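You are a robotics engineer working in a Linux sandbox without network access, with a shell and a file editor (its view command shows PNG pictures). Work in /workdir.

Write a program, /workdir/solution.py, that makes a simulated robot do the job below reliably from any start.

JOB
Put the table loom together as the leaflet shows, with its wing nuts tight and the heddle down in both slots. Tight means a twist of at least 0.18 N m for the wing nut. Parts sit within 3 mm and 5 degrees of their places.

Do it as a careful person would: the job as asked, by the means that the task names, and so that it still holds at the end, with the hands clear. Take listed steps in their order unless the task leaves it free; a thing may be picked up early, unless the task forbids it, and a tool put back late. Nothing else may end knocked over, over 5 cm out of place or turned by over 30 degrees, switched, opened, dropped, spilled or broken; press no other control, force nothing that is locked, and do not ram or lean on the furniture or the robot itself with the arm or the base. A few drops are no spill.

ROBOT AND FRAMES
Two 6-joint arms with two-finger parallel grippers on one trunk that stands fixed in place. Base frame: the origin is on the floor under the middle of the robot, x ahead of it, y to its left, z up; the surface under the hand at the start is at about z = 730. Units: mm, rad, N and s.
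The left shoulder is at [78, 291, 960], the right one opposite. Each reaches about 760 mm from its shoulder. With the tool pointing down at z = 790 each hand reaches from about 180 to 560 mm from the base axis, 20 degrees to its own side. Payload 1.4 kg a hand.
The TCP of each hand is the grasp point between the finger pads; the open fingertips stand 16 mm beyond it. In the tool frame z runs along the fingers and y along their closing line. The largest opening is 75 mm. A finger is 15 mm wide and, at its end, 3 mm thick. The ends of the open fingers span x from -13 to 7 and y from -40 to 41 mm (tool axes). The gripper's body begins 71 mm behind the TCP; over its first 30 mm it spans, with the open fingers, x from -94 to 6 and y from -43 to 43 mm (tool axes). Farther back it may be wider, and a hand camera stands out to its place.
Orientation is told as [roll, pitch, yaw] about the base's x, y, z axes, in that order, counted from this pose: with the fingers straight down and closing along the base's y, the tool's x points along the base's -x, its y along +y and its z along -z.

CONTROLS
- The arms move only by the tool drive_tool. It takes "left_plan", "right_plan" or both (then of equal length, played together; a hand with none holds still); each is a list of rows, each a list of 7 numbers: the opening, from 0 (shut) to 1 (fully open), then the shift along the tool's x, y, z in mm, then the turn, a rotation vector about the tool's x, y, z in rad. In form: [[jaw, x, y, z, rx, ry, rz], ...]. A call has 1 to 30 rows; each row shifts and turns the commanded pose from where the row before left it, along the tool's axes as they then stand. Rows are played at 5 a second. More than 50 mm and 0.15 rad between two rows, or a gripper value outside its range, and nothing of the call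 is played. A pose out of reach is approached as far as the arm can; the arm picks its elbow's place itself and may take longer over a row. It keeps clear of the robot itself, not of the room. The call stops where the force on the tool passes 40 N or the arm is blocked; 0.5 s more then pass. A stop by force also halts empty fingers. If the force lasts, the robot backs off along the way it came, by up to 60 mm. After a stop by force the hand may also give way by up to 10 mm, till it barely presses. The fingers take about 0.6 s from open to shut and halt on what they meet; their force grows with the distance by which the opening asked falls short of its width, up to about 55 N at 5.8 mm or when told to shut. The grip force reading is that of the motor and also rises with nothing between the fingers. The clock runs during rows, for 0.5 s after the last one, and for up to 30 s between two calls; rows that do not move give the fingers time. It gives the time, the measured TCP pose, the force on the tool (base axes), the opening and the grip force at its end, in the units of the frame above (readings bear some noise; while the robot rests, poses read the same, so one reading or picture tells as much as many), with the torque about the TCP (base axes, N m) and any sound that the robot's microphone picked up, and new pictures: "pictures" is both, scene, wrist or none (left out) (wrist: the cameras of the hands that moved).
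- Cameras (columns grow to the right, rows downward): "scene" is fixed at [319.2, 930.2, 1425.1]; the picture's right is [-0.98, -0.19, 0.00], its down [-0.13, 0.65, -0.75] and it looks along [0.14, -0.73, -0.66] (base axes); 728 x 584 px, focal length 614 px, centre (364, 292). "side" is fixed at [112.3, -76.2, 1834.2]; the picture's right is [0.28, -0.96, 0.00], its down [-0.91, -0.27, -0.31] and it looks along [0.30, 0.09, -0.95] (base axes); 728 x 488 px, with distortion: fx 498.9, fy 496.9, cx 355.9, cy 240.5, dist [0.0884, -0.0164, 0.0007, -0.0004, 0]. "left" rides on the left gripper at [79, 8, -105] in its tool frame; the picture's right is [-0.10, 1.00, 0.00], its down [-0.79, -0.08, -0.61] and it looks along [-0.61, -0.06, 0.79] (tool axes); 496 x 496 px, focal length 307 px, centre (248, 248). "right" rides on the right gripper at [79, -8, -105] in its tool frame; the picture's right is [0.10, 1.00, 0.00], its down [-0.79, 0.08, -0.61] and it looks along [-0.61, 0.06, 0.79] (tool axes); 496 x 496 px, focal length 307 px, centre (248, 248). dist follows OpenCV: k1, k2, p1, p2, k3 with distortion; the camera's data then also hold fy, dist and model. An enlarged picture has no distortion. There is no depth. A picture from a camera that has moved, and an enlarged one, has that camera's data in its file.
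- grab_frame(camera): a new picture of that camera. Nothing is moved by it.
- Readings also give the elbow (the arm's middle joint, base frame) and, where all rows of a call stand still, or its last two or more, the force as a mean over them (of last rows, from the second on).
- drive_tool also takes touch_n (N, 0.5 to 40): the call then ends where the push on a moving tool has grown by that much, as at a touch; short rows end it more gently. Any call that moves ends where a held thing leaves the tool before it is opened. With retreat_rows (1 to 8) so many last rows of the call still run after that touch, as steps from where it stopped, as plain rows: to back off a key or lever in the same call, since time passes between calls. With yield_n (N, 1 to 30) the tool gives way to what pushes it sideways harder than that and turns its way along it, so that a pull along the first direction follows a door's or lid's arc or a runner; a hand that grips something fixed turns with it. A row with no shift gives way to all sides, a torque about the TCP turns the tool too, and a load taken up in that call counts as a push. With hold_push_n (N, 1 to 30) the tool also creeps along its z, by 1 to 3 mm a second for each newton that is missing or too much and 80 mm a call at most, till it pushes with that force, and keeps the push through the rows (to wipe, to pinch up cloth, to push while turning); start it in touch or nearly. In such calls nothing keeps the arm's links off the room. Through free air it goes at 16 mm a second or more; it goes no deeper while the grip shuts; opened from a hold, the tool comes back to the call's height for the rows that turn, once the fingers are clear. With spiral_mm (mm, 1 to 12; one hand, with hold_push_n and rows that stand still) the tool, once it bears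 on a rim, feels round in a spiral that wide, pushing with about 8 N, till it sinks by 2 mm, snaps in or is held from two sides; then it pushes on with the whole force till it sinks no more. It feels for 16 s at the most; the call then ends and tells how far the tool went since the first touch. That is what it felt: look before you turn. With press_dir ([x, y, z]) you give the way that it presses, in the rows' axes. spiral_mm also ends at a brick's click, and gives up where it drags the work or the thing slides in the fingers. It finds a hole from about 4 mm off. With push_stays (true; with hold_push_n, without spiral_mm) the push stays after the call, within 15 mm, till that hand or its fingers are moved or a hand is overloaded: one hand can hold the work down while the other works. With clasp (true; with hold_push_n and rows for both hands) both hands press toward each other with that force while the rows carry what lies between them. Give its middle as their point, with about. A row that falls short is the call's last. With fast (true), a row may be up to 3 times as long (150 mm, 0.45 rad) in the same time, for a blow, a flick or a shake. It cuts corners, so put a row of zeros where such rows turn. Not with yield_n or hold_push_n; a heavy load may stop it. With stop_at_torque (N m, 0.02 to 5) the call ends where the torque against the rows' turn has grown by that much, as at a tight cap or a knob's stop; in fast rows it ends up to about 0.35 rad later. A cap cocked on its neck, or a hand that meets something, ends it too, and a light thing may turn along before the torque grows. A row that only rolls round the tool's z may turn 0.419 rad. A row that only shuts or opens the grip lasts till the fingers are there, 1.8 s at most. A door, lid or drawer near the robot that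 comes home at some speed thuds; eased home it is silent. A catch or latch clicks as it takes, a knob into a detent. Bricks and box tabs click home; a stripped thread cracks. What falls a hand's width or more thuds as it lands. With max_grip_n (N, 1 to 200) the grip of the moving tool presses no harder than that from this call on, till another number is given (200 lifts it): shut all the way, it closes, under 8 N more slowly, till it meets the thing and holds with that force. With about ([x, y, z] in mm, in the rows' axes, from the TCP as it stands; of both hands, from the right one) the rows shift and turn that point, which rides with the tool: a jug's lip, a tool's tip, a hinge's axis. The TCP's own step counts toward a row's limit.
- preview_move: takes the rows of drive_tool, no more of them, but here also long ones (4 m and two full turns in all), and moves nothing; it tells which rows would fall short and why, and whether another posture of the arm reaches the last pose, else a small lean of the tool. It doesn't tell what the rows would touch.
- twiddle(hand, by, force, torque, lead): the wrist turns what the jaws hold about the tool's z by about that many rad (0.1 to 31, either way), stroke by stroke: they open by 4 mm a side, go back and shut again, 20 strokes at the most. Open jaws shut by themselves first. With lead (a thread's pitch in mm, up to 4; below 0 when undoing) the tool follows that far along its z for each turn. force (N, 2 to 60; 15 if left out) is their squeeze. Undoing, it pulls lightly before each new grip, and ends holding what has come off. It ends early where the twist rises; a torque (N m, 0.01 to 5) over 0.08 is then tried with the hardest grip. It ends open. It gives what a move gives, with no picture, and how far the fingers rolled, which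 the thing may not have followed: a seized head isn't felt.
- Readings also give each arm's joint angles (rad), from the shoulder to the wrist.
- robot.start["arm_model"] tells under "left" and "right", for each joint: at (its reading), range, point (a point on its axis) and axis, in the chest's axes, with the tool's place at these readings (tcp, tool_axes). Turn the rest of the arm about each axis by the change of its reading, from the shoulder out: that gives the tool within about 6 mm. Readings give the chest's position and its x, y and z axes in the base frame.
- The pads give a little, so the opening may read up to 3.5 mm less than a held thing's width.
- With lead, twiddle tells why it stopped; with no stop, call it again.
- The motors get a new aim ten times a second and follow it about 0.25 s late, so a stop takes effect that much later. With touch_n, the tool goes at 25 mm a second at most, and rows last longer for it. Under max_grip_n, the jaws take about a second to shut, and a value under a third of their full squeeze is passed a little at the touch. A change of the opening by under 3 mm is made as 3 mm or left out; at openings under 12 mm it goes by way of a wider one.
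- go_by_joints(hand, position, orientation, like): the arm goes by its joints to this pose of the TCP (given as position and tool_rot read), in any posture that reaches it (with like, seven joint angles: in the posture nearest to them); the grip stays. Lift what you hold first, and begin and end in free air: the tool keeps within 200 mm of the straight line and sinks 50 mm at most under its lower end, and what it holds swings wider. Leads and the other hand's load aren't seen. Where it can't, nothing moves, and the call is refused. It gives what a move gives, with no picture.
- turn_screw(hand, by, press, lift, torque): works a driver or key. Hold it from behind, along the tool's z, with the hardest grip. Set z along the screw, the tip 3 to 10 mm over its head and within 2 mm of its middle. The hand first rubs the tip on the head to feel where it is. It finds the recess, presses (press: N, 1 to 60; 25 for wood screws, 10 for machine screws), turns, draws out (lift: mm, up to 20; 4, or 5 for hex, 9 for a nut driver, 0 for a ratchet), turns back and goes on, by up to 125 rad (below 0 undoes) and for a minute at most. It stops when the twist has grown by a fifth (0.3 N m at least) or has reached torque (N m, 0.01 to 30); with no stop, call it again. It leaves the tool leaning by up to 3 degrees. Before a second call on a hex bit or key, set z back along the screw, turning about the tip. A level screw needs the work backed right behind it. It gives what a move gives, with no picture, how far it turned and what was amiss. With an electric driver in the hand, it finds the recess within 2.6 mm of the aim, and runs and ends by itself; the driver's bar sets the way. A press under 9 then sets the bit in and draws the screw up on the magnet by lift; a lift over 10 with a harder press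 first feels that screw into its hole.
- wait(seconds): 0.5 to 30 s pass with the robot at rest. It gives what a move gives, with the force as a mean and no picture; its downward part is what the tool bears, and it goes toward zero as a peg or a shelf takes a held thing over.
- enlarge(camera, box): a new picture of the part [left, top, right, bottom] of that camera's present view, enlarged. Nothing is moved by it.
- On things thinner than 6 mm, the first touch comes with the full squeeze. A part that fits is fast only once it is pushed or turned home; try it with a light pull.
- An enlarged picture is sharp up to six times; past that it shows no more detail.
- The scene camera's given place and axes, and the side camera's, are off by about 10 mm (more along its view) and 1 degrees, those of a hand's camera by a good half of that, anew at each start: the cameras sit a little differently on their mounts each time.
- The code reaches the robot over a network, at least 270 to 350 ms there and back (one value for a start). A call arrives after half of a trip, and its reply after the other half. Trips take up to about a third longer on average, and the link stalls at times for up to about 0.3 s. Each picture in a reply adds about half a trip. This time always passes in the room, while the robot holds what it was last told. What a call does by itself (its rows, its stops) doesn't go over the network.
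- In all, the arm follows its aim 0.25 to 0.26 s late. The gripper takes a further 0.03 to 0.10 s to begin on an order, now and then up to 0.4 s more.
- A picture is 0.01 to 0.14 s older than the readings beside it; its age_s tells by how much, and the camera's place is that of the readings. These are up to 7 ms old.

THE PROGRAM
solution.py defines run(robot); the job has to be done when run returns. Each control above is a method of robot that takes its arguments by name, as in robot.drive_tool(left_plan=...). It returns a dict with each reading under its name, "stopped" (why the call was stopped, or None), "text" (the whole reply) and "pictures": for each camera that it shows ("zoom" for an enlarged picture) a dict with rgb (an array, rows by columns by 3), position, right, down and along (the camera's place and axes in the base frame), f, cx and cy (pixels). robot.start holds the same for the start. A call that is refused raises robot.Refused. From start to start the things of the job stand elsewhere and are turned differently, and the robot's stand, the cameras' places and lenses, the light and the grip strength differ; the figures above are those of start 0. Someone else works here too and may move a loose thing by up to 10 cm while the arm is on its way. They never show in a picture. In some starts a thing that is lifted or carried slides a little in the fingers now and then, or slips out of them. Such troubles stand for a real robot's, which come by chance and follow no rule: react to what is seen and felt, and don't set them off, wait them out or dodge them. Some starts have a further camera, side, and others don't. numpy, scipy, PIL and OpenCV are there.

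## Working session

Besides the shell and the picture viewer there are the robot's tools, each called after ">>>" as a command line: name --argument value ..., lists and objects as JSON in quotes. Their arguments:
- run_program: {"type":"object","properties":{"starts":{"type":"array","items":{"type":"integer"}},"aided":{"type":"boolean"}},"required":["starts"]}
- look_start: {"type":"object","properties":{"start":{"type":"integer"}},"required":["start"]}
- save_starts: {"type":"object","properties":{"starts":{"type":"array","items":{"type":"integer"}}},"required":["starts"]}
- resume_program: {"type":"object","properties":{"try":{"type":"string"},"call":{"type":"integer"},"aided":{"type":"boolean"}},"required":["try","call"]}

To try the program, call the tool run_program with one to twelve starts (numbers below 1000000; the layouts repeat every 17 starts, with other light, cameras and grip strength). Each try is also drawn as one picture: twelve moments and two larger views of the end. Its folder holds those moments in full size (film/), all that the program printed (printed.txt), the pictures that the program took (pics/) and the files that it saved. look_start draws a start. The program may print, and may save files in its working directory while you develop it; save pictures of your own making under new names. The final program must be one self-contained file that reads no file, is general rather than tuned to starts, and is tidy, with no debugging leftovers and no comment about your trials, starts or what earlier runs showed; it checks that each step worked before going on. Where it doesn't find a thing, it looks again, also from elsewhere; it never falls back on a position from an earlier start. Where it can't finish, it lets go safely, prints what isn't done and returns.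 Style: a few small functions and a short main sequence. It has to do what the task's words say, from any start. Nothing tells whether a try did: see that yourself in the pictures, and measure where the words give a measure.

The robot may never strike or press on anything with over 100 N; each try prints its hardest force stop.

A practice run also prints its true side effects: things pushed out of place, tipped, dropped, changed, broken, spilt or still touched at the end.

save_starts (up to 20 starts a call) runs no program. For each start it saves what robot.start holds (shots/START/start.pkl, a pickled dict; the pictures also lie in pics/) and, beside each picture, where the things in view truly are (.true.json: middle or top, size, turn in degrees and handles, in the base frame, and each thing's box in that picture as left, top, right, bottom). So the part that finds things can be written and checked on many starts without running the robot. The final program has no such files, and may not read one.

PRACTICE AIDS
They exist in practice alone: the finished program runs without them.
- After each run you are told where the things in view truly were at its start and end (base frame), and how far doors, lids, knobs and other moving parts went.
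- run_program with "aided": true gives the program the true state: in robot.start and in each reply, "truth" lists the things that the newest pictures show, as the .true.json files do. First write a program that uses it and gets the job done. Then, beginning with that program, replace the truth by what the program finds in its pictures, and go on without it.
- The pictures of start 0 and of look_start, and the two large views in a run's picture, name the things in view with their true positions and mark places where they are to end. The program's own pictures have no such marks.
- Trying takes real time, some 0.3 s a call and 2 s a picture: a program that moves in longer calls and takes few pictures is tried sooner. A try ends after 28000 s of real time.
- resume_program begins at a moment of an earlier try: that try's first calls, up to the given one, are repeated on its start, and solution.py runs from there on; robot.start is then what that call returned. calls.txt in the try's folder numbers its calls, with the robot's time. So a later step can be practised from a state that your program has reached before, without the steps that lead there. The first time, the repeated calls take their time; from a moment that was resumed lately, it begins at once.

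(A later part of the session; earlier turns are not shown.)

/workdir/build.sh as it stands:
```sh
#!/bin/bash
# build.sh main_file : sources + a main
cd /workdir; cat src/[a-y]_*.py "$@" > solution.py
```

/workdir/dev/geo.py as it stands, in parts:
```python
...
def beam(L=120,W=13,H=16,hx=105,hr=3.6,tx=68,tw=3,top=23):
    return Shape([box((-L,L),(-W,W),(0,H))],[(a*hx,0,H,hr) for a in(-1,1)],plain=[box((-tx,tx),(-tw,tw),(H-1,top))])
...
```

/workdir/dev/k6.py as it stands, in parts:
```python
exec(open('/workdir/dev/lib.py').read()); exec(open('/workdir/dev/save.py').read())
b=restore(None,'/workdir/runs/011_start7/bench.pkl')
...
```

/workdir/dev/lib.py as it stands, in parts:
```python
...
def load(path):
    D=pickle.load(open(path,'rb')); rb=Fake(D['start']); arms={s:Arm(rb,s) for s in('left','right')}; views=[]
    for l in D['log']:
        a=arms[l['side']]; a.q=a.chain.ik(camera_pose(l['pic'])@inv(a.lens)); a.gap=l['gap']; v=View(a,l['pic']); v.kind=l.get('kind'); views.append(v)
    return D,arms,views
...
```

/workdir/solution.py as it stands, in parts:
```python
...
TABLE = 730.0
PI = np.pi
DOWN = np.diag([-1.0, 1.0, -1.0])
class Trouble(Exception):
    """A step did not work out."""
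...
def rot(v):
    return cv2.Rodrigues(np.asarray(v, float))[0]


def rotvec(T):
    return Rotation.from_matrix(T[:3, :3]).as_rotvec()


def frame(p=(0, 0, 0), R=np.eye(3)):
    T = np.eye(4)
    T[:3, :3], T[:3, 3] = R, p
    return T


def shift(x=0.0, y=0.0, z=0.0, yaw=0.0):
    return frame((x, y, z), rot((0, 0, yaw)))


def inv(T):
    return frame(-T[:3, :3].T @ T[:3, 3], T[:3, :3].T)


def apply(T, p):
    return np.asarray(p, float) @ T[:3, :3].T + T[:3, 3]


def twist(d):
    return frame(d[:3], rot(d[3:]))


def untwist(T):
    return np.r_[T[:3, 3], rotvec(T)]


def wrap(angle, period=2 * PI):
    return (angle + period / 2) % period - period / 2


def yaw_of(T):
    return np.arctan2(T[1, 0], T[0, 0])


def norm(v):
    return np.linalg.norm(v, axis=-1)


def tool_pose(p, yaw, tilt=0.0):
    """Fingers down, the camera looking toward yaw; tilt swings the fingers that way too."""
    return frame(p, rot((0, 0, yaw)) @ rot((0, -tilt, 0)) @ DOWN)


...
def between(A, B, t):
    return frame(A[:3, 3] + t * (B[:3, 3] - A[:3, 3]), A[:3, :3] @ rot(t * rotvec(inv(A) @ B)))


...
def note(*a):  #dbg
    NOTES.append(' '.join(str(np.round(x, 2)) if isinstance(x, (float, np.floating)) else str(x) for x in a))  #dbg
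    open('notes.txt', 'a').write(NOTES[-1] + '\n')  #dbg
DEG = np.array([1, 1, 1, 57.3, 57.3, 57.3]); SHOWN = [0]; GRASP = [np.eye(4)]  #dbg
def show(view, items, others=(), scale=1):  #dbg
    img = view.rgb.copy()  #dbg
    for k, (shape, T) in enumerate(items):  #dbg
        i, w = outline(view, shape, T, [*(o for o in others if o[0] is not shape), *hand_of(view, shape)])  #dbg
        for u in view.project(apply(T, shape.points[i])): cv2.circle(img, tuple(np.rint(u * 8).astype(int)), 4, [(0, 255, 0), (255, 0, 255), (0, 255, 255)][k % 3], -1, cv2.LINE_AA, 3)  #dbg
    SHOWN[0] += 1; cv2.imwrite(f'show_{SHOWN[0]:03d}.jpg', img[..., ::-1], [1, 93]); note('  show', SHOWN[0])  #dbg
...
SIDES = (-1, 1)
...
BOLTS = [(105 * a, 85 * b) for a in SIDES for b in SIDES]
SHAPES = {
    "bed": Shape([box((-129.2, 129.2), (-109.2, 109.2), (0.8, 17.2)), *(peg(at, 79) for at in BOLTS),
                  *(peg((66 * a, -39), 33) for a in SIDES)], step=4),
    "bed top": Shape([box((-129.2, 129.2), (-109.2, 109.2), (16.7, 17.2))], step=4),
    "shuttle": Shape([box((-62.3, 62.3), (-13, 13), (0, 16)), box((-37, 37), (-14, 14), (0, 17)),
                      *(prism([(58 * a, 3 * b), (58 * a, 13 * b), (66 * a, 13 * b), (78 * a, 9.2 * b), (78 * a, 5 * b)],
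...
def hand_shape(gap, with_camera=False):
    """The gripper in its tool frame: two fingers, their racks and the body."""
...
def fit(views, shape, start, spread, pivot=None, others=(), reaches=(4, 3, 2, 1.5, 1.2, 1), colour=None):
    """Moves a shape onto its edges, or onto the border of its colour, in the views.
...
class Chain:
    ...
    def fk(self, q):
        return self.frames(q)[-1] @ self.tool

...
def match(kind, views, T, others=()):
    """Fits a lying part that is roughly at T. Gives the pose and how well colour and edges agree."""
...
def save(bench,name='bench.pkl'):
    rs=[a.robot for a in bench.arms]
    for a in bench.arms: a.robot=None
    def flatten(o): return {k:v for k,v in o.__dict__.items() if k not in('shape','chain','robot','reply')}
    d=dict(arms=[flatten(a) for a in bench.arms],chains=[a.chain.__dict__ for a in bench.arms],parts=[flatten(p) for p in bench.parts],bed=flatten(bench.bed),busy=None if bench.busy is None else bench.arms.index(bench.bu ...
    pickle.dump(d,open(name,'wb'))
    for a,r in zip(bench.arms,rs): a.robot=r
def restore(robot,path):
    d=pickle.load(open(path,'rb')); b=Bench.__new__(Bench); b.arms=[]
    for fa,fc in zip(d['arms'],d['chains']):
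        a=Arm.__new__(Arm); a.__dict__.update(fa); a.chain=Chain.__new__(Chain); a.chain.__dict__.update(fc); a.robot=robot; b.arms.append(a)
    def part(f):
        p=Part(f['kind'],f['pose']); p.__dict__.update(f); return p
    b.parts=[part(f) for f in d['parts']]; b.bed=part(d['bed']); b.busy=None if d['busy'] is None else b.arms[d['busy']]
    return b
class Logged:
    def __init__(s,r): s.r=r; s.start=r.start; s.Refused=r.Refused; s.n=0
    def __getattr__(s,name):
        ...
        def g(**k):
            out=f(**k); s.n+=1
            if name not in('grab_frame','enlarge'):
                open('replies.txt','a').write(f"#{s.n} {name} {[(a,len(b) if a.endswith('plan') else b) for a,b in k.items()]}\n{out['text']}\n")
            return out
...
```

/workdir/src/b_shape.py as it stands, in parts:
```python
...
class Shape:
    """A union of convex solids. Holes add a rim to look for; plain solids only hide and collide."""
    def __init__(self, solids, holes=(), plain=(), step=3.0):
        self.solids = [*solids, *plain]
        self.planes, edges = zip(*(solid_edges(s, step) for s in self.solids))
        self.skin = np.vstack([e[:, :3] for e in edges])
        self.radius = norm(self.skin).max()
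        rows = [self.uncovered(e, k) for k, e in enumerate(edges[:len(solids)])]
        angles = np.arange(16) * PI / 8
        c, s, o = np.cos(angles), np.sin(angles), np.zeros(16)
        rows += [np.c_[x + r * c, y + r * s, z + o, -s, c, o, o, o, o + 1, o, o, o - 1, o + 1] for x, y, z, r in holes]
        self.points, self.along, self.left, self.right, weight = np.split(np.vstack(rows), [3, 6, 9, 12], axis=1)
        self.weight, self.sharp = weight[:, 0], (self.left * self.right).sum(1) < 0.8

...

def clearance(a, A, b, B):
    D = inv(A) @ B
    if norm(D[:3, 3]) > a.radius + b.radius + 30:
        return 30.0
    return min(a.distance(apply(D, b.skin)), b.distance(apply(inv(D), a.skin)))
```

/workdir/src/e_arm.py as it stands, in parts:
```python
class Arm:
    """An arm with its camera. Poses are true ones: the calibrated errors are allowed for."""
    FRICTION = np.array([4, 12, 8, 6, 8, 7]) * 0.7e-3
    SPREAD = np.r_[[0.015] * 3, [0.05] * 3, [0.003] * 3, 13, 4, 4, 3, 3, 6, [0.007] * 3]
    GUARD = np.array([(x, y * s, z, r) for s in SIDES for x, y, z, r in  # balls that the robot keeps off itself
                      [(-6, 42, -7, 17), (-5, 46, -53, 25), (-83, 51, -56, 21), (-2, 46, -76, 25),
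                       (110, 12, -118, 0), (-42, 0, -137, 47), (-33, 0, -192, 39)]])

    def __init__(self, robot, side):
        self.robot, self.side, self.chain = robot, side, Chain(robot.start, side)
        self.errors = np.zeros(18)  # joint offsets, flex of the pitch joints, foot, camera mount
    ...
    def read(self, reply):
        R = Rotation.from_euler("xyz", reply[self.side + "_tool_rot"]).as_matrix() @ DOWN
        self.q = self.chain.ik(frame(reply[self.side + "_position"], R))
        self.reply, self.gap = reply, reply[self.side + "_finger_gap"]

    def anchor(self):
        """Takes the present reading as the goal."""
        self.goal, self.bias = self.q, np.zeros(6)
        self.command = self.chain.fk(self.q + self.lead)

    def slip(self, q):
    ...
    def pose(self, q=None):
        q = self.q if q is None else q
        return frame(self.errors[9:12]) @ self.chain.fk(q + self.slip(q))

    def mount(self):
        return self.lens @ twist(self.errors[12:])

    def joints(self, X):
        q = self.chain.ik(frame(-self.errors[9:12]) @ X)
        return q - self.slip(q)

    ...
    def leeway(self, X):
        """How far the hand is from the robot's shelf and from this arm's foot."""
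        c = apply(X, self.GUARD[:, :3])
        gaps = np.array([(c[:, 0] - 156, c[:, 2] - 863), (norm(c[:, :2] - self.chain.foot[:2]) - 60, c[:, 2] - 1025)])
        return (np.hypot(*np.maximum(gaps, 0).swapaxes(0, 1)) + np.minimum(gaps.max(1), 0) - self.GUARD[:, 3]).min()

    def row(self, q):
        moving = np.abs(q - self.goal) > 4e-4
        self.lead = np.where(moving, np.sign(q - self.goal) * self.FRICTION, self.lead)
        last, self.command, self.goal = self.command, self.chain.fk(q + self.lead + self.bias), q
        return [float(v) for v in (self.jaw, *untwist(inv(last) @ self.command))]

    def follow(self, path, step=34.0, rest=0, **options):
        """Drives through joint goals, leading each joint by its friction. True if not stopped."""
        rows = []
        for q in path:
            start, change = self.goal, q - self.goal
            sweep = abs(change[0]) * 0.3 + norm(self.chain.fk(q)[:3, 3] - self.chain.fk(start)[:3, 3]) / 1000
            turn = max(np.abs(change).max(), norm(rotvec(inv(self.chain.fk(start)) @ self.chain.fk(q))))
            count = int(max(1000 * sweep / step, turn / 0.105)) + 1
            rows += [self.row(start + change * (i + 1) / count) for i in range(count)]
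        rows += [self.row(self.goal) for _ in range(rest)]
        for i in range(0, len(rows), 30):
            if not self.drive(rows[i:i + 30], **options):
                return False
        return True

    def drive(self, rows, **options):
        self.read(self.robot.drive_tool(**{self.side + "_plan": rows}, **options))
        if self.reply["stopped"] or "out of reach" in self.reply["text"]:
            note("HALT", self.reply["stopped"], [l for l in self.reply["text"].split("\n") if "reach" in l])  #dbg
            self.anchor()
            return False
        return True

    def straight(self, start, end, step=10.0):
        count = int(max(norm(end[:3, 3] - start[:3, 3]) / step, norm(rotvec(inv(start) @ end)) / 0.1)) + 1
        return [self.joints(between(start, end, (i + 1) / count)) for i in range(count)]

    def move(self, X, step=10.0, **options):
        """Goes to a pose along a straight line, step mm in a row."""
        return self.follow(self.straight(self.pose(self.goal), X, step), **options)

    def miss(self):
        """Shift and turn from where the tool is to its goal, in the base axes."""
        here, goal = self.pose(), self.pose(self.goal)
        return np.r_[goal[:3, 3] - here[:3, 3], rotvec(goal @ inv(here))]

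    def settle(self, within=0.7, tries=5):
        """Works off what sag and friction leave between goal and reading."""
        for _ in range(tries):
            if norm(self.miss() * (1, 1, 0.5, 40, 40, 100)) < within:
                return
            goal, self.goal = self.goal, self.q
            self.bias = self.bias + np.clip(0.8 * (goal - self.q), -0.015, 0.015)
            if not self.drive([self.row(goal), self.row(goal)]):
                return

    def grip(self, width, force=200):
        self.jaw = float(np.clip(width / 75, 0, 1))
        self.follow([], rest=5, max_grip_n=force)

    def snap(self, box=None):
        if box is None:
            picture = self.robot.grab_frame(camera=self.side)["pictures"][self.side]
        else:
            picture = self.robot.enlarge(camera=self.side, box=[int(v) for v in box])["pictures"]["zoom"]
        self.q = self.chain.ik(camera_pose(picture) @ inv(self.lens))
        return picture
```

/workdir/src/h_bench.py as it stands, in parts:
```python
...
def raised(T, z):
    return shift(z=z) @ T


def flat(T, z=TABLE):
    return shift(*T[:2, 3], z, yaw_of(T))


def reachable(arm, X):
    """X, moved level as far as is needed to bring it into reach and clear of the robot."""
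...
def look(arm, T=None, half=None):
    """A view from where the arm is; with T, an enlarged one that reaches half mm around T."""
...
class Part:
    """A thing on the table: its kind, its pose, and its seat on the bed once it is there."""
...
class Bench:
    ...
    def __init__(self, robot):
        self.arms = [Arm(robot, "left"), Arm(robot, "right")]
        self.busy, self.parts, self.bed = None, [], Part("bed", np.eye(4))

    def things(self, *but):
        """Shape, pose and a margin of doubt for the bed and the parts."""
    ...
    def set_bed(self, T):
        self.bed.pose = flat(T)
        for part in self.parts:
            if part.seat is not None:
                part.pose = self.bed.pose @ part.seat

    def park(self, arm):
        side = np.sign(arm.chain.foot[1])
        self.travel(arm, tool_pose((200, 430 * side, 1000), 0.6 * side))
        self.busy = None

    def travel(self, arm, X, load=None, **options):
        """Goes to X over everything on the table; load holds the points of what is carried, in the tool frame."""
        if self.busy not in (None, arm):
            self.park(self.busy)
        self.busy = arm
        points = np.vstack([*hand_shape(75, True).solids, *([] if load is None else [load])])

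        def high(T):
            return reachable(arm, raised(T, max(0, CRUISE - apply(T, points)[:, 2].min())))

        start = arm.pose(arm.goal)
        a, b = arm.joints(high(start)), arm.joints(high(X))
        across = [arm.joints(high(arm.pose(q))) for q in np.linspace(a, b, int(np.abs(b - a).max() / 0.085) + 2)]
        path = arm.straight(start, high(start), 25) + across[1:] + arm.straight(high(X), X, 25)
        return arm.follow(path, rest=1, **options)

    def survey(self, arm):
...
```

```bash
cd /workdir; cat > dev/s2.py <<'E'
import pickle,numpy as np,glob
np.set_printoptions(precision=1,suppress=True,linewidth=200)
L=pickle.load(open('/workdir/runs/027_start7/L.pkl','rb'))
for side in('right','left'):
  for k in range(9):
    M=[l for l in L if l['side']==side and l['k']==k and l['t']=='B']
    print(side[0],k,np.round(M[0]['goal'][1:4],2).tolist(),'z',np.array([l['miss'][2] for l in M]),'cmd-q',np.mean([(l['goal']+l['lead']-l['q'])*1e3 for l in M],0),np.mean([np.sign(l['lead']) for l in M],0))
E
python dev/s2.py
```

```text
r 0 [0.94, 0.87, 0.96] z [3.1 0.6 2.3] cmd-q [-4.7 -4.9 -9.  -2.2 -5.9 -7.5] [-1. -1.  1. -1. -1. -1.]
r 1 [0.35, 1.83, 0.95] z [-0.6  0.2 -0. ] cmd-q [-2.1 17.5  0.8 -6.3  1.1 -2.2] [-1.  1.  1. -1.  1. -1.]
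r 2 [0.53, 1.55, 0.99] z [-0.2 -1.8 -3.1] cmd-q [ -0.8  12.6  13.7 -12.5  -0.9  -2.2] [-1.  1.  1. -1. -1. -1.]
r 3 [0.54, 1.54, 1.04] z [-3.8 -5.  -3.8] cmd-q [ -0.4  17.7  16.3 -20.   -0.    1.4] [-1.  1.  1. -1.  1. -1.]
r 4 [0.32, 1.87, 0.93] z [-3.4 -4.8 -4.7] cmd-q [ -0.4  16.6  19.6 -24.2  -3.3   1.3] [-1.  1.  1. -1. -1. -1.]
r 5 [0.41, 1.74, 0.99] z [-6.6 -7.7 -7.3] cmd-q [ -3.8  19.8  25.9 -34.    1.   -2.9] [-1.  1.  1. -1. -1. -1.]
r 6 [0.5, 1.6, 0.99] z [-8.5 -7.5 -8.2] cmd-q [ -6.4  19.3  29.7 -35.   -1.2  -8.4] [-1.   1.   1.  -1.  -0.3 -1. ]
r 7 [0.99, 0.76, 1.31] z [-6.2 -5.9 -5.8] cmd-q [ -6.4 -22.6  54.1 -48.5  -2.8  -7.9] [-1. -1.  1. -1. -1. -1.]
r 8 [0.95, 0.84, 1.19] z [-6.9 -5.5 -6.7] cmd-q [ -7.2 -32.3  73.7 -60.   -4.9  -9.4] [-1. -1.  1. -1. -1. -1.]
l 0 [0.77, 1.17, 1.2] z [-0.2 -1.5 -0.6] cmd-q [ -4.5  10.4  12.5 -11.2  -2.8 -11.4] [-1.  1.  1. -1.  0. -1.]
l 1 [0.75, 1.2, 1.12] z [-1.4 -0.1 -0.8] cmd-q [ -3.7   8.2  16.9 -12.5  -2.8  -9.1] [-1.  1.  1. -1. -1. -1.]
l 2 [0.79, 1.13, 1.18] z [-1.5 -1.  -0.7] cmd-q [ -0.9  -1.3  34.7 -23.7   2.   -5.8] [-1.  1.  1. -1.  1. -1.]
l 3 [0.97, 0.79, 1.22] z [-1.8 -3.1  3.5] cmd-q [ -4.1 -36.2  57.9 -37.   -3.6  -9.7] [-1. -1.  1. -1. -1. -1.]
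l 4 [0.61, 1.43, 1.08] z [-3.  -3.6 -4.1] cmd-q [ -4.5  11.3  23.1 -22.3  -0.6  -9.7] [-1.  1.  1. -1.  1. -1.]
l 5 [0.28, 1.91, 0.88] z [-2.4 -3.1 -3.3] cmd-q [ -2.5  -0.9  36.5 -29.4  -2.6  -8.2] [-1.  1.  1. -1. -1. -1.]
l 6 [0.97, 0.81, 1.02] z [-0.7 -1.  -1.3] cmd-q [ -6.4 -27.2  44.5 -34.3  -5.2 -10.4] [-1. -1.  1. -1. -1. -1.]
l 7 [0.66, 1.35, 1.06] z [-4. -4. -2.] cmd-q [ -6.3  13.6  17.9 -21.7  -3.8 -11. ] [-1.  1.  1. -1. -1. -1.]
l 8 [0.52, 1.58, 1.02] z [-5.9 -4.9 -5.3] cmd-q [ -7.3  18.6  19.1 -27.7  -2.7 -11. ] [-1.  1.  1. -1. -1. -1.]
```

```bash
cd /workdir; cp -r src tmp/src_v1; python - <<'E'
import re
s=open('src/e_arm.py').read()
s=s.replace("FRICTION = np.array([4, 12, 8, 6, 8, 7]) * 0.7e-3","FRICTION = np.array([3.5, 11, 8, 6, 3, 6]) * 1e-3")
s=s.replace('''        self.goal, self.bias = self.q, np.zeros(6)
        self.command = self.chain.fk(self.q + self.lead)
''','''        self.goal, self.command = self.q, self.chain.fk(self.q)

    def trim(self):
        """After a move through free air: takes up most of the lasting error between command and reading."""
        self.command = between(self.command, self.chain.fk(self.q + self.lead), 0.6)
''')
s=s.replace("self.chain.fk(q + self.lead + self.bias), q","self.chain.fk(q + self.lead), q")
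i=s.index("    def follow("); j=s.index("    def drive(")
s=s[:i]+'''    def follow(self, path, rest=1, swing=0.105, **options):
        """Drives through joint goals, leading each joint by its friction. True if not stopped."""
        rows = []
        for q in [*path, *[path[-1]] * rest]:
            start, step = self.goal, inv(self.chain.fk(self.goal)) @ self.chain.fk(q)
            way = 300 * abs(q[0] - start[0]) + norm(step[:3, 3])
            count = int(max(way / 320, np.abs(q - start).max(), norm(rotvec(step))) / swing) + 1
            rows += [self.row(start + (q - start) * (i + 1) / count) for i in range(count)]
        return all(self.drive(rows[i:i + 30], **options) for i in range(0, len(rows), 30))

'''+s[j:]
i=s.index("    def settle("); j=s.index("    def snap(")
s=s[:i]+'''    def grip(self, width, force=200):
        self.jaw = float(np.clip(width / 75, 0, 1))
        self.follow([self.goal], rest=3, max_grip_n=force)

'''+s[j:]
s=s.replace('''        """Shift and turn from where the tool is to its goal, in the base axes."""
        here, goal = self.pose(), self.pose(self.goal)
        return np.r_[goal[:3, 3] - here[:3, 3], rotvec(goal @ inv(here))]
''','''        """The way from where the tool is to its goal."""
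        return (self.pose(self.goal) - self.pose())[:3, 3]
''')
open('src/e_arm.py','w').write(s)

s=open('src/b_shape.py').read()
s=s.replace('''        self.solids = [*solids, *plain]
''','''        self.solids, self.makeup = [*solids, *plain], (solids, holes, plain)
''')
s=s.replace('''def clearance(''','''def joined(items):
    """One shape made of several, each at its pose."""
    solids, holes, plain = [], [], []
    for shape, T in items:
        solids += [apply(T, s) for s in shape.makeup[0]]
        holes += [(*apply(T, h[:3]), h[3]) for h in shape.makeup[1]]
        plain += [apply(T, s) for s in shape.makeup[2]]
    return Shape(solids, holes, plain, step=4)


def clearance(''')
open('src/b_shape.py','w').write(s)

s=open('src/h_bench.py').read()
s=s.replace('''    def park(self, arm):''','''    def fix(self, part, seat):
        """Notes that a part is in its seat. The firm ones serve as landmarks from then on."""
        part.seat, part.pose = seat, self.bed.pose @ seat
        firm = [(p.shape, p.seat) for p in self.parts if p.seat is not None and p.kind not in ("shuttle", "nut")]
        self.loom = joined([(self.bed.shape, np.eye(4)), *firm])

    def park(self, arm):''')
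s=s.replace('''Part("bed", np.eye(4))
''','''Part("bed", np.eye(4))
        self.loom = self.bed.shape
''')
s=s.replace('''        return arm.follow(path, rest=1, **options)
''','''        if not arm.follow(path):
            raise Trouble("the arm was stopped on its way")
        arm.trim()
''').replace("def travel(self, arm, X, load=None, **options):","def travel(self, arm, X, load=None):")
open('src/h_bench.py','w').write(s)
E
cat > src/i_plan.py <<'E'
# ---------------------------------------------------------------- choosing grasps

SEATS = {  # the leaflet's steps: places on the bed, and the height above them at which a part engages
    "shuttle": ([shift(0, -39, 18)], 15),
    "riser": ([shift(*at, 18) for at in BOLTS], 61),
    "rail": ([shift(105 * a, 0, 32, PI / 2) for a in SIDES], 47),
    "beam": ([shift(0, 85 * a, 52) for a in SIDES], 27),
    "nut": ([shift(*at, 74) for at in BOLTS], 5),
    "block": ([shift(105 * a, 0, 52, PI / 2) for a in SIDES], 12),
    "heddle": ([shift(0, 0, 25)], 14),
}
GRIPS = {  # height of the pinch, and its offsets toward the camera, the best first
    "shuttle": (7, (20, 0, -20)), "riser": (6, (0,)), "rail": (8, (25, 40, 10, -15)), "beam": (7, (36, 50, 15, -20, -50)),
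    "nut": (5.5, (0,)), "block": (18, (0,)), "heddle": (63, (20, 0, 45, -25)),
}
TILTS = (0, 0.15, 0.3, 0.45, 0.6, 0.75, 0.88, -0.2, -0.4)
LEANS = (0.15, -0.15, 0.3, -0.3, 0.45, -0.45, 0.6, -0.6)
PINCH = shift(1, 0, -10)


def turns(count):
    return [shift(yaw=2 * PI * i / count) for i in range(count)]


class Grasp:
    """Where the tool is in a part's frame, how wide and deep it takes the part, and how awkward that is."""

    def __init__(self, kind, offset, cost, tilt=0.0, yaw=0.0, lean=0.0):
        skin = SHAPES[kind].skin[SHAPES[kind].skin[:, 2] > GRIPS[kind][0] - 9]
        G = frame((-offset, 0, GRIPS[kind][0]), rot((lean, 0, 0))) @ tool_pose((0, 0, 0), yaw, tilt) @ PINCH
        self.width = np.ptp(apply(inv(G), skin)[:, 1])
        self.opening = min(75, self.width + 20)
        lowest = min(apply(G, tip)[:, 2].min() for tip in hand_shape(round(self.opening)).solids[:2])
        self.pose, self.depth = raised(G, max(0, 1.2 - lowest)), skin[:, 2].max() - max(1.2, lowest)
        self.cost = cost + 1.5 * abs(tilt) + 2.5 * abs(lean) + abs(np.sin(2 * yaw)) + 0.2 * abs(yaw)


@cache
def grasps(kind, rough):
    """Rough grasps may turn the part in the fingers, so they only serve to move it about on the table."""
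    ways = [{"tilt": tilt} for tilt in TILTS]
    if kind == "block":
        ways += [{"tilt": tilt, "yaw": PI / 2} for tilt in TILTS]
    if kind in ("nut", "block") and rough:
        ways += [{"tilt": tilt, "yaw": yaw * PI / 8} for tilt in TILTS[2:] for yaw in (1, -1, 2, -2, 3, -3)]
    if kind == "heddle" or kind in ("shuttle", "rail", "beam") and rough:
        ways += [{"lean": lean} for lean in LEANS]
    return [Grasp(kind, offset, 0.15 * rank, **way) for rank, offset in enumerate(GRIPS[kind][1]) for way in ways]


def ease(arm, X, rise):
    """The arm's slack at X and that far above it; ample slack counts no more than enough."""
    return min(arm.slack(X), arm.slack(raised(X, rise)), (arm.leeway(X) - 4) / 100, 0.3)


def room(X, gap, things):
    """The least distance between the hand at X and the table or a thing."""
    hand = hand_shape(round(gap), True)
    return min(apply(X, hand.skin)[:, 2].min() - TABLE + 3, *(clearance(hand, X, *t[:2]) for t in things))


class Plan:
    """An arm, a grasp, and the poses in which a part is taken up and put down."""

    def __init__(self, arm, part, grasp, source, target, cost):
        self.arm, self.part, self.grasp, self.source, self.target, self.cost = arm, part, grasp, source, target, cost


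def takes(bench, part, pose, rough=False):
    """The ways in which an arm reaches the part at that pose, without a target yet; the best first."""
    found = []
    for arm, grasp, turn in product(bench.arms, grasps(part.kind, rough), turns(16 if part.kind == "riser" else 2)):
        slack = ease(arm, pose @ turn @ grasp.pose, 10)
        if slack > 0.02:
            found.append(Plan(arm, part, grasp, pose @ turn, None, grasp.cost - 2 * slack))
    return sorted(found, key=lambda p: p.cost)


def has_room(bench, plan, pose):
    things = [*bench.things(plan.part), (plan.part.shape, pose)]
    return room(pose @ plan.grasp.pose, plan.grasp.opening, things) > 2.5


def direct_plan(bench, part, pose, seat):
    """The best way to bring a part from that pose to a seat in one go, or None."""
    targets = [bench.bed.pose @ seat @ turn for turn in turns(16 if part.kind in ("riser", "nut") else 2)]
    found, known = [], {}
    for take in takes(bench, part, pose):
        arm, G = key = take.arm, take.grasp
        if key not in known:
            known[key] = [ease(arm, T @ G.pose, SEATS[part.kind][1] + 14) for T in targets]
        found += [Plan(arm, part, G, take.source, T, take.cost - 3 * slack + 0.05 * abs(arm.joints(T @ G.pose)[5]))
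                  for T, slack in zip(targets, known[key]) if slack > 0.05]
    fits = (p for p in sorted(found, key=lambda p: p.cost) if has_room(bench, p, p.source) and has_room(bench, p, p.target))
    return next(fits, None)


E
cat > src/j_work.py <<'E'
# ---------------------------------------------------------------- picking and placing

def nearest(kind, T, old):
    """Of the poses that look the same as T, the one nearest to the old one."""
    change = yaw_of(old) - yaw_of(T)
    return T @ shift(yaw=change if kind == "riser" else change - wrap(change, PI))


def inspect(bench, arm, part):
    """Measures a lying part from where the arm is."""
    others, view = bench.things(part), look(arm)
    ray = view.pose[:3, 3] - part.pose[:3, 3]
    spread = (6, 6, 0.1 if ray[2] > 0.6 * norm(ray) else 3, 0.001, 0.001, 0.25)
    starts = part.pose, match(part.kind, [view], part.pose, others)[0]
    T, quality, _ = max((fit([view], part.shape, X, spread, None, others, (8, 6, 4, 3, 2, 2)) for X in starts), key=lambda r: r[1])
    sharp = 0  #dbg
    if part.shape.radius < 60:
        view = look(arm, T, part.shape.radius + 15)
        T, sharp, _ = fit([view], part.shape, T, spread, None, others, (10, 8, 6, 4, 3, 2, 2, 1.5))
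        quality = max(quality, sharp)
    note("inspect", part.kind, (T - part.pose)[:3, 3], 57.3 * wrap(yaw_of(T) - yaw_of(part.pose), PI), quality, sharp)  #dbg
    show(view, [(part.shape, T)], others)  #dbg
    if quality < 0.3:
        raise Trouble(f"the {part.kind} is not where it was")
    part.pose = nearest(part.kind, flat(T, T[2, 3]), part.pose)


def stroke(arm, X, depth):
    """Rises, comes straight down on X and goes on by depth. Alike strokes meet alike friction."""
    here, top = arm.pose(arm.goal), reachable(arm, raised(X, 14))
    clear = reachable(arm, raised(here, max(0, top[2, 3] - here[2, 3])))
    path = arm.straight(here, clear, 6) + arm.straight(clear, top, 12) + [arm.joints(top)] * 2
    if not arm.follow(path + arm.straight(top, X, 4) + arm.straight(X, raised(X, -depth), 3)):
        raise Trouble("the hand was stopped on its way down")


def pick(bench, plan):
    """Takes the part. Gives its pose in the tool frame."""
    arm, part, grasp, aim = plan.arm, plan.part, plan.grasp, np.zeros(3)
    part.pose, arm.jaw = plan.source, 1.0
    bench.travel(arm, reachable(arm, raised(part.pose @ grasp.pose, grasp.depth + 45)))
    inspect(bench, arm, part)
    arm.jaw = grasp.opening / 75
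    for _ in range(4):
        stroke(arm, frame(aim) @ raised(part.pose @ grasp.pose, grasp.depth), grasp.depth)
        inspect(bench, arm, part)
        miss = (part.pose @ grasp.pose - arm.pose())[:3, 3]
        note("at grasp", miss, arm.miss())  #dbg
        if norm(miss[:2]) < 1.5 + part.shape.radius / 50 and abs(miss[2]) < 2:
            break
        aim = np.clip(aim + 0.8 * (arm.miss() - aim), -5, 5)
    if norm(miss) > 6:
        raise Trouble(f"the hand does not get at the {part.kind}")
    arm.grip(0)
    note("gripped", arm.gap, grasp.width)  #dbg
    arm.move(reachable(arm, raised(part.pose @ grasp.pose, 25)), step=6)
    return shift(*(miss @ arm.pose()[:3, :3] * (1, 0, 1))) @ inv(grasp.pose)


def locate(bench, views, hiding=(), reaches=(8, 6, 4, 3, 2, 1.5, 1.2, 1)):
    """The bed's pose as these views show it, with their small errors of height and tilt."""
    loose = [(p.shape, p.pose, 1.5) for p in bench.parts if p.seat is not None and p.kind in ("shuttle", "nut")]
    pivot = frame(views[0].tool[:3, 3])
    T, quality, _ = fit(views, bench.loom, bench.bed.pose, (3, 3, 0.5, 0.002, 0.002, 0.01), pivot, [*loose, *hiding], reaches)
    note("   bed", quality, untwist(inv(bench.bed.pose) @ T) * DEG)  #dbg
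    if quality < 0.2:
        raise Trouble("the bed is not where it was")
    bench.set_bed(T)
    return T


def measure(bench, arm, part, held):
    """The part's pose in the hand and the bed's pose, both as the hand camera sees them now."""
    if arm.gap < 4:
        raise Trouble(f"the {part.kind} is not in the hand")
    views = [look(arm)]
    if part.shape.radius < 60:
        views.append(look(arm, arm.pose() @ held, part.shape.radius + 25))
    tool, spread = views[0].tool, (2, 0.7, 2, 0.015, 0.04, 0.2 if part.kind == "nut" else 0.015)
    T, quality, _ = fit(views, part.shape, tool @ held, spread, tool @ inv(PINCH), reaches=(8, 6, 4, 3, 2, 1.5, 1.2))
    note("   held", quality, untwist(inv(tool) @ T @ GRASP[0]) * DEG, arm.gap)  #dbg
    bed = locate(bench, views, [(part.shape, T, 2.0)])
    for v in views: show(v, [(part.shape, T), (bench.loom, bed)], [(part.shape, T, 0.0)])  #dbg
    return inv(tool) @ T, bed


def heights(part, T):
    """The heights of the part's two ends when it is at T."""
    return apply(T, np.outer(SIDES, (max(0, part.shape.skin[:, 0].max() - 17), 0, 0)))[:, 2]


def engage(bench, arm, part, held, seat):
    """Lowers the held part until its holes have taken the bolts or pins.

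    The first stroke is set off to the side, so that the part rests on their tips: that height
    tells the camera's error of depth. Gives the grip, the bed's pose and that error.
    """
    gate, top = raised(seat, SEATS[part.kind][1]), -9.0
    above = raised(bench.bed.pose @ gate @ inv(held) @ shift(35), 50)
    bench.travel(arm, reachable(arm, above), apply(held, part.shape.skin))
    held, bed = measure(bench, arm, part, held)
    aim = bed @ gate @ shift(0, 5.5)
    for attempt in range(14):
        stroke(arm, aim @ inv(held), 14 if attempt else 11)
        used, (held, bed) = held, measure(bench, arm, part, held)
        tool = inv(bed @ gate) @ arm.pose()
        height, off = heights(part, tool @ held).max(), untwist(tool @ used)
        note("stroke", part.kind, attempt, off * DEG, heights(part, tool @ held), "F", arm.reply[arm.side + "_force"])  #dbg
        if height < top - min(5.0, 0.6 * SEATS[part.kind][1]):
            return held, bed, top
        top, ray = max(top, height), off[:3] - (tool @ arm.mount())[:3, 3]
        bias = ray[:2] / min(ray[2], -0.7 * norm(ray)) * top * (part.shape.radius < 60)
        x, y, turn = 0.7 * max(0, attempt - 1) ** 0.5 * np.cos(attempt * np.array([2.4, 2.4, 1.0]) - (0, PI / 2, 0))
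        aim = aim @ shift(*((x, y) + bias - off[:2]), 0, turn / 250 - off[5])
    raise Trouble(f"the {part.kind} does not go on")


def press_home(arm, part, held, place):
    """Slides an engaged part down to its place; where it sticks, eases it and rocks it a little."""
    for attempt in range(6):
        here = inv(place) @ arm.pose() @ held
        note("home", attempt, untwist(here) * DEG, "F", arm.reply[arm.side + "_force"], arm.reply["stopped"])  #dbg
        if attempt and heights(part, here).max() < 2.5:
            return
        rock = twist(np.r_[0, 0, 0, np.cos(2.4 * attempt), np.sin(2.4 * attempt) / 2, 0] * 0.012 * attempt)
        over = place @ shift(*here[:2, 3] / 2, here[2, 3] + 4 * (attempt > 0), yaw_of(here) / 2) @ rock
        if attempt:
            arm.move(over @ inv(held), step=3)
        arm.move(raised(over, place[2, 3] - over[2, 3] - 6) @ inv(held), step=4, touch_n=14)
    raise Trouble(f"the {part.kind} sticks")


def let_go(arm, opening):
    arm.move(raised(arm.pose(), -1), step=3)
    arm.grip(opening)
    arm.move(reachable(arm, raised(arm.pose(), 45)), step=8)


def fit_in(bench, plan):
    """Carries out a plan whose target is a seat."""
    arm, part, seat = plan.arm, plan.part, inv(bench.bed.pose) @ plan.target
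    GRASP[0] = plan.grasp.pose; note("PLAN", part.kind, arm.side, part.pose[:2, 3], plan.grasp.cost, plan.cost, "call", arm.robot.n, "t", time.time() % 10000)  #dbg
    held, bed, error = engage(bench, arm, part, pick(bench, plan), seat)
    if part.kind != "nut":
        press_home(arm, part, held, raised(bed @ seat, error))
    let_go(arm, plan.grasp.opening)
    bench.fix(part, seat)


E
cat > src/k_nuts.py <<'E'
# ---------------------------------------------------------------- tightening

FORK, WIDE, HALF_TURN = 19.0, 50.0, PI + 0.15


def fork_pose(bolt, heading, tilt):
    """The tool with its fingertips on both sides of a nut's hub; bolt is where it leaves the beam."""
    return tool_pose(bolt + (0, 0, 12), heading, tilt) @ PINCH


def best_swing(arms, bolt):
    """The easiest way to swing a hand half a turn about a bolt: slack, arm, first heading, tilt."""
    ways = []
    for arm, tilt in product(arms, (0, 0.12, 0.24)):
        out = bolt - arm.chain.foot
        first = np.arctan2(out[1], out[0]) + HALF_TURN / 2
        slack = min(ease(arm, fork_pose(bolt, first - t, tilt), 0) for t in np.linspace(0, HALF_TURN, 7))
        ways.append((slack - tilt / 10, arm, first, tilt))
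    return max(ways, key=lambda w: w[0])


def see_nut(bench, arm, nut):
    """Looks at a nut on its bolt. Gives the bolt's place, the nut's heading and its height above the beam."""
    views = [look(arm)]
    bed, at = locate(bench, views), shift(*nut.seat[:2, 3], 68)
    starts = [bed @ nut.seat @ turn for turn in turns(12)[:6]]
    T, quality, _ = max((fit(views, nut.shape, X, (0.2, 0.2, 2, 0.001, 0.001, 0.3), reaches=(4, 3, 2, 1.5)) for X in starts),
                        key=lambda r: r[1])
    show(views[0], [(nut.shape, T), (bench.loom, bed)], [(nut.shape, T, 0.0)])  #dbg
    height = (inv(bed @ at) @ T)[2, 3]
    note("nut", quality, height, 57.3 * yaw_of(T))  #dbg
    if quality < 0.25:
        raise Trouble("the nut is not on its bolt")
    nut.seat = at @ shift(z=np.clip(height, 0, 6), yaw=yaw_of(T) - yaw_of(bed))
    return (bed @ at)[:3, 3], yaw_of(T), height


def swing(arm, bolt, tilt, start, end, gap, step, **options):
    """Sets the fingers to a gap and turns them about the bolt. True if not stopped."""
    arm.jaw = gap / 75
    headings = np.linspace(start, end, int(abs(end - start) / step) + 2)
    path = [arm.goal] * 2 + [arm.joints(fork_pose(bolt, heading, tilt)) for heading in headings]
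    return arm.follow(path, swing=step + 0.03, fast=step > 0.11, **options)


def tighten(bench, nut):
    """Runs a nut down with the fingers as a fork around its wings, until the wrist feels it tight."""
    bolt = apply(bench.bed.pose, (*nut.seat[:2, 3], 68))
    _, arm, first, tilt = best_swing(bench.arms, bolt)
    note("TIGHTEN", arm.side, tilt, _, "call", arm.robot.n)  #dbg
    arm.jaw, last = WIDE / 75, first - HALF_TURN
    bench.travel(arm, reachable(arm, raised(fork_pose(bolt, first, tilt), 35)))
    stroke(arm, raised(fork_pose(see_nut(bench, arm, nut)[0], first, tilt), 17), 17)
    for _ in range(16):
        arm.trim()
        bolt, wings, height = see_nut(bench, arm, nut)
        lag = wrap(wings - first, PI)
        start = first if abs(lag) < 0.7 else first - (-0.4 - lag) % PI
        if start != first:
            swing(arm, bolt, tilt, first, start, WIDE, 0.25)
        free = swing(arm, bolt, tilt, start, last, FORK, 0.22 if height > 2 else 0.1, stop_at_torque=0.2)
        note(" turn", 57.3 * lag, (fork_pose(bolt, yaw_of(arm.pose() @ frame(R=DOWN)), tilt) - arm.pose())[:3, 3], "F", arm.reply[arm.side + "_force"], "T", arm.reply[arm.side + "_wrist_torque"][2], arm.gap, "t", time.time() % 10000, "call", arm.robot.n)  #dbg
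        heading = last + wrap(yaw_of(arm.pose() @ frame(R=DOWN)) - last - 1.5) + 1.5
        if not free: return arm, bolt, tilt, heading, last  #dbg
        swing(arm, bolt, tilt, heading, first, WIDE, 0.25)


E
python - <<'E'
s=open('/workdir/dev/save.py').read()
s=s.replace("b.busy=None if d['busy'] is None else b.arms[d['busy']]\n","b.busy=None if d['busy'] is None else b.arms[d['busy']]\n    b.loom=b.bed.shape\n    for p in [p for p in b.parts if p.seat is not None][:1]: b.fix(p,p.seat)\n")
open('/workdir/dev/save.py','w').write(s)
E
cat > dev/m8.py <<'E'
def tr(arm):
    r=arm.robot.grab_frame(camera=arm.side); t=r['truth']; t=t['things'] if isinstance(t,dict) else t
    return [(x['centre'],x['yaw']) for x in t if 'nut' in x['name'] and x['centre'][2]>790 or 'bed' in x['name']]
def run(robot):
    bench=restore(Logged(robot),'/workdir/runs/021_start0/bench.pkl')
    for a in bench.arms: a.command=a.chain.fk(a.q+a.lead); a.goal=a.q
    part=min([p for p in bench.parts if p.kind=='nut'],key=lambda p:p.pose[0,3])
    seat=[s for s in SEATS['nut'][0] if norm((bench.bed.pose@s)[:2,3]-(332,99))<10][0]
    fit_in(bench,direct_plan(bench,part,part.pose,seat)); save(bench,f'bench{bench.arms[0].robot.n}.pkl')
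    t=time.time(); bench.arms[0].robot.wait(seconds=5); note('idle 5 s took',time.time()-t)
    arm,bolt,tilt,h,last=tighten(bench,part); save(bench,f'bench{arm.robot.n}.pkl'); note(tr(arm),57.3*(h-last))
    pickle.dump((bench.arms.index(arm),bolt,tilt,h,last),open('st.pkl','wb'))
    for k in range(30):
        h-=0.05
        ok=arm.follow([arm.joints(fork_pose(bolt,h,tilt))])
        note('ramp',k,57.3*wrap(yaw_of(arm.pose()@frame(R=DOWN))-h),(fork_pose(bolt,h,tilt)-arm.pose())[:3,3],'F',arm.reply[arm.side+'_force'],'T',arm.reply[arm.side+'_wrist_torque'][2],arm.gap,[l for l in arm.reply['text'].split('\n') if not l.startswith(('left','right','clock','chest','stopped'))],tr(arm) if k%2 else '')
        if not ok or h<last-0.3: break
E
./build.sh dev/save.py dev/m8.py; python -c "
import solution as s,time
t=time.time()
for k in s.GRIPS: g=s.grasps(k,True); print(k,len(g),[(round(x.width,1),round(x.depth,1)) for x in (g[0],g[4],g[-1])])
print(time.time()-t); t=time.time()
L=s.joined([(s.SHAPES['bed'],s.np.eye(4))]+[(s.SHAPES[k],T) for k in('riser','rail','beam','block') for T in s.SEATS[k][0]]); print(len(L.points),time.time()-t)"
```

```text
shuttle 51 [(np.float64(28.0), np.float64(14.7)), (np.float64(28.0), np.float64(15.8)), (np.float64(32.7), np.float64(15.8))]
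riser 9 [(np.float64(24.0), np.float64(12.7)), (np.float64(24.0), np.float64(12.8)), (np.float64(24.0), np.float64(12.8))]
rail 68 [(np.float64(24.0), np.float64(28.7)), (np.float64(24.0), np.float64(30.8)), (np.float64(31.1), np.float64(30.8))]
beam 85 [(np.float64(26.0), np.float64(20.7)), (np.float64(26.0), np.float64(21.8)), (np.float64(30.5), np.float64(21.8))]
nut 51 [(np.float64(14.9), np.float64(16.8)), (np.float64(14.9), np.float64(16.8)), (np.float64(31.6), np.float64(16.8))]
block 60 [(np.float64(22.0), np.float64(28.7)), (np.float64(22.0), np.float64(31.7)), (np.float64(54.6), np.float64(29.8))]
heddle 68 [(np.float64(8.0), np.float64(9.7)), (np.float64(8.0), np.float64(12.7)), (np.float64(13.9), np.float64(20.1))]
0.6227142810821533
3568 0.1336817741394043
```

>>> resume_program --try "021_start0" --call 434 --aided true

```text
start 0: the program ran to its end; ended at 1174 s after 105 calls; force stops 0; side effects: tl nut3 is still touched; picture: runs/028_start0/film.png
truly, at the start (base frame, mm): loom bed middle [427.0, 194.0, 770.0], turned -96.0 degrees; frame riser middle [474.0, 21.0, 737.0], turned 82.0 degrees; frame riser middle [318.0, -149.0, 737.0], turned 143.0 degrees; frame riser middle [478.0, -78.0, 737.0], turned -104.0 degrees; frame riser middle [400.0, -36.0, 737.0], turned -21.0 degrees; side rail middle [574.0, 489.0, 746.0], turned -81.0 degrees; side rail middle [568.0, 578.0, 746.0], turned -103.0 degrees; warp beam middle [563.0, 369.0, 741.0], turned -1.0 degrees; warp beam middle [482.0, 424.0, 741.0], turned 4.0 degrees; heddle block middle [411.0, 13.0, 751.0], turned 89.0 degrees; heddle block middle [531.0, -130.0, 751.0], turned -89.0 degrees; rigid heddle middle [634.0, 206.0, 772.0], turned -67.0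 degrees; wound shuttle middle [383.0, -288.0, 739.0], turned -173.0 degrees; wing nut middle [619.0, 37.0, 739.0], turned 157.0 degrees; wing nut middle [755.0, -104.0, 739.0], turned 136.0 degrees; wing nut middle [385.0, -177.0, 739.0], turned -39.0 degrees
truly, at the end (base frame, mm): loom bed middle [427.0, 193.0, 770.0], turned -96.0 degrees; frame riser middle [501.0, 80.0, 757.0], turned 69.0 degrees; frame riser middle [522.0, 289.0, 757.0], turned 25.0 degrees; frame riser middle [333.0, 97.0, 757.0], turned 94.0 degrees; frame riser middle [353.0, 306.0, 757.0], turned 119.0 degrees; side rail middle [438.0, 298.0, 780.0], turned -96.0 degrees; side rail middle [417.0, 89.0, 780.0], turned -96.0 degrees; warp beam middle [512.0, 185.0, 793.0], turned -96.0 degrees; warp beam middle [343.0, 202.0, 793.0], turned -96.0 degrees; heddle block middle [408.0, 13.0, 751.0], turned 88.0 degrees; heddle block middle [531.0, -130.0, 751.0], turned -89.0 degrees; rigid heddle middle [634.0, 206.0, 772.0], turned -67.0 degrees; wound shuttle middle [388.0, 197.0, 759.0], turned -96.0 degrees; wing nut middle [619.0, 37.0, 739.0], turned 157.0 degrees; wing nut middle [755.0, -104.0, 739.0], turned 136.0 degrees; wing nut middle [333.0, 97.0, 807.0], turned -89.0 degrees
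```

```bash
cd /workdir/runs/028_start0; grep -v "show" notes.txt | cut -c1-190
```

```text
PLAN nut right [ 385.37 -176.01] 0.0 -1.42 call 0 t 126.05
inspect nut [-3.03  0.61 -0.03] 1.09 0.54 0.38
inspect nut [-0.74  1.24 -0.04] -0.58 0.52 0.37
at grasp [1.25 1.68 0.1 ] [1.96 0.42 0.13]
inspect nut [ 0.21  0.19 -0.02] 0.06 0.49 0.37
at grasp [0.49 1.13 0.51] [1.83 1.28 0.62]
gripped 13.3 14.89
   held 0.51 [-1.23 -0.14  1.06 -0.2   0.4  -0.43] 13.1
   bed 0.21 [-0.08 -1.68 -0.59 -0.03 -0.04 -0.81]
   held 0.44 [-1.71 -0.09  1.98 -0.62 -0.05 -0.19] 13.1
   bed 0.47 [-2.05 -1.74 -1.4  -0.03 -0.21  1.51]
stroke nut 0 [ 0.84  4.39 -0.09  0.07 -0.29 -1.16] [-0.99 -0.99] F [2.5, 2.9, 7.5]
   held 0.49 [-1.95 -0.09  2.48 -0.43 -0.05 -0.42] 13.1
   bed 0.5 [-0.58 -0.74 -1.54 -0.06 -0.18  0.08]
stroke nut 1 [ 1.64  0.87 -1.12  0.24  0.08 -0.33] [-1.63 -1.63] F [3.0, 2.6, 7.6]
   held 0.54 [-2.55  0.09  3.13 -0.16  0.33 -0.65] 13.1
   bed 0.48 [-0.73 -1.3  -1.27 -0.06 -0.2   0.56]
stroke nut 2 [ 0.52 -0.19 -6.89  0.   -0.35 -0.87] [-7.53 -7.53] F [2.7, 2.0, 6.6]
idle 5 s took 2.02
TIGHTEN left 0 0.3 call 28
   bed 0.37 [ 1.9   5.55 -0.82 -0.19 -0.03 -0.86]
nut 0.25 5.55 -23.67
   bed 0.48 [ 1.03  0.46 -0.46 -0.17 -0.09  0.27]
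nut 0.63 5.64 128.18
 turn 70.17 [0.43 1.3  1.79] F [2.0, -0.7, -0.1] T 0.07 19.3 t 212.98 call 37
   bed 0.48 [ 0.24  0.16 -0.19 -0.13 -0.1   0.09]
nut 0.49 5.63 -91.95
 turn 30.06 [ 0.69  2.59 -0.31] F [3.0, -2.8, -0.3] T 0.05 18.9 t 229.76 call 40
   bed 0.48 [-0.08  0.19 -0.15 -0.14 -0.09  0.  ]
nut 0.6 5.26 -91.42
 turn 30.58 [ 0.81  2.83 -0.27] F [3.2, -2.7, 1.1] T 0.14 19.1 t 246.2 call 43
   bed 0.48 [-0.16 -0.01 -0.13 -0.16 -0.1   0.  ]
nut 0.62 4.75 -90.3
 turn 31.7 [0.62 1.8  0.41] F [2.8, -2.4, -1.1] T 0.05 19.1 t 263.32 call 46
   bed 0.48 [ 0.11 -0.06 -0.32 -0.15 -0.09  0.01]
nut 0.59 4.34 -93.67
 turn 28.33 [ 0.28  2.46 -0.93] F [4.8, -5.2, -2.0] T 0.08 19.3 t 278.77 call 49
   bed 0.49 [ 0.13  0.17 -0.15 -0.14 -0.09 -0.  ]
nut 0.55 4.05 -89.15
 turn 32.85 [ 1.14  2.83 -0.85] F [2.3, -3.2, -0.3] T 0.09 18.9 t 297.96 call 52
   bed 0.5 [-0.12 -0.09 -0.36 -0.16 -0.08  0.03]
nut 0.6 3.47 -90.8
 turn 31.2 [ 1.11  2.99 -0.58] F [1.4, -1.3, -0.4] T 0.07 19.1 t 316.36 call 55
   bed 0.49 [ 0.23 -0.06 -0.43 -0.18 -0.1  -0.  ]
nut 0.56 2.95 -89.55
 turn 32.45 [ 0.35  1.8  -0.06] F [3.5, -4.0, -1.3] T 0.08 19.1 t 330.97 call 58
   bed 0.5 [-0.03  0.02 -0.36 -0.17 -0.09  0.04]
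nut 0.58 2.33 -92.8
 turn 29.2 [ 0.53  2.95 -1.14] F [2.2, -2.1, 0.2] T 0.05 19.3 t 346.9 call 61
   bed 0.48 [-0.28 -0.48 -0.4  -0.16 -0.09 -0.02]
nut 0.54 1.83 -88.13
 turn 33.87 [ 0.4   3.31 -0.1 ] F [2.0, -1.5, 0.2] T 0.08 18.9 t 380.0 call 65
   bed 0.49 [ 0.35  0.39 -0.23 -0.15 -0.08 -0.04]
nut 0.53 1.15 -89.84
 turn 32.16 [ 0.89  3.99 -0.66] F [2.9, -2.3, 0.0] T 0.06 19.1 t 410.1 call 69
   bed 0.5 [-0.32  0.12 -0.34 -0.15 -0.09  0.05]
nut 0.53 0.84 -88.24
 turn 33.76 [1.34 3.93 0.15] F [2.2, -3.2, 0.5] T 0.07 19.1 t 438.91 call 73
   bed 0.5 [ 0.53 -0.01 -0.35 -0.16 -0.1   0.02]
nut 0.53 0.41 -89.26
HALT stopped in row 30 (left hand): the held thing left the tool; the commanded pose is now the measured one []
 turn 32.75 [ 0.76  1.15 -1.01] F [0.6, -0.6, -0.5] T 0.0 18.4 t 459.19 call 76
[([427.0, 193.0, 770.0], -96.0), ([333.0, 97.0, 807.0], -74.0)] 35.23
ramp 0 -0.06 [ 1.59 -0.46  1.71] F [1.6, -0.8, -1.8] T 0.01 18.4 [] 
ramp 1 0.12 [ 0.87 -0.01  1.09] F [2.2, -2.2, -1.4] T 0.05 18.4 [] [([427.0, 193.0, 770.0], -96.0), ([333.0, 97.0, 807.0], -74.0)]
ramp 2 0.0 [ 0.85 -0.64  0.89] F [4.0, -3.2, -0.4] T 0.07 18.4 [] 
ramp 3 0.11 [ 0.72 -0.98  1.3 ] F [3.4, -2.6, -1.1] T 0.02 18.4 [] [([427.0, 193.0, 770.0], -96.0), ([333.0, 97.0, 807.0], -74.0)]
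ramp 4 0.63 [ 0.51 -0.87  0.8 ] F [2.6, -2.4, -1.0] T 0.11 18.9 [] 
ramp 5 0.86 [ 0.31 -0.73  0.79] F [3.0, -3.0, 0.1] T 0.16 19.3 [] [([427.0, 193.0, 770.0], -96.0), ([333.0, 97.0, 807.0], -75.0)]
ramp 6 1.55 [ 0.31 -0.43  0.68] F [2.2, -3.1, 0.4] T 0.25 20.0 [] 
ramp 7 1.72 [ 0.32 -0.01  0.68] F [3.3, -2.6, -0.1] T 0.31 20.0 [] [([427.0, 193.0, 770.0], -96.0), ([333.0, 97.0, 807.0], -77.0)]
ramp 8 1.89 [0.43 0.22 0.59] F [1.1, -3.8, -0.6] T 0.34 20.2 [] 
ramp 9 1.95 [0.55 0.54 0.58] F [2.2, -2.9, 0.5] T 0.33 20.5 [] [([427.0, 193.0, 770.0], -96.0), ([333.0, 97.0, 807.0], -80.0)]
ramp 10 1.37 [0.71 2.69 0.87] F [1.9, -3.1, 0.1] T 0.25 20.0 [] 
ramp 11 1.26 [1.16 4.01 0.77] F [2.6, -3.3, -0.6] T 0.23 19.8 [] [([427.0, 193.0, 770.0], -96.0), ([333.0, 97.0, 807.0], -82.0)]
ramp 12 1.43 [1.09 4.   0.76] F [1.8, -4.0, -1.0] T 0.29 20.2 [] 
ramp 13 1.89 [1.12 3.77 0.75] F [1.5, -3.6, 0.5] T 0.3 20.5 [] [([427.0, 193.0, 770.0], -96.0), ([333.0, 97.0, 807.0], -84.0)]
ramp 14 1.94 [1.56 3.86 0.97] F [-1.8, -2.1, 0.2] T 0.38 20.5 [] 
ramp 15 1.2 [0.94 3.18 1.06] F [1.1, -5.0, 0.5] T 0.27 20.7 [] [([427.0, 193.0, 770.0], -96.0), ([333.0, 97.0, 807.0], -88.0)]
ramp 16 1.37 [1.49 3.65 1.18] F [-0.3, -3.5, 1.1] T 0.3 20.7 [] 
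ramp 17 1.49 [1.95 4.2  1.07] F [0.7, -4.5, -0.6] T 0.3 20.9 [] [([427.0, 193.0, 770.0], -96.0), ([333.0, 97.0, 807.0], -89.0)]
ramp 18 0.8 [3.04 3.98 1.18] F [-0.9, -2.9, 0.2] T 0.25 20.9 [] 
```

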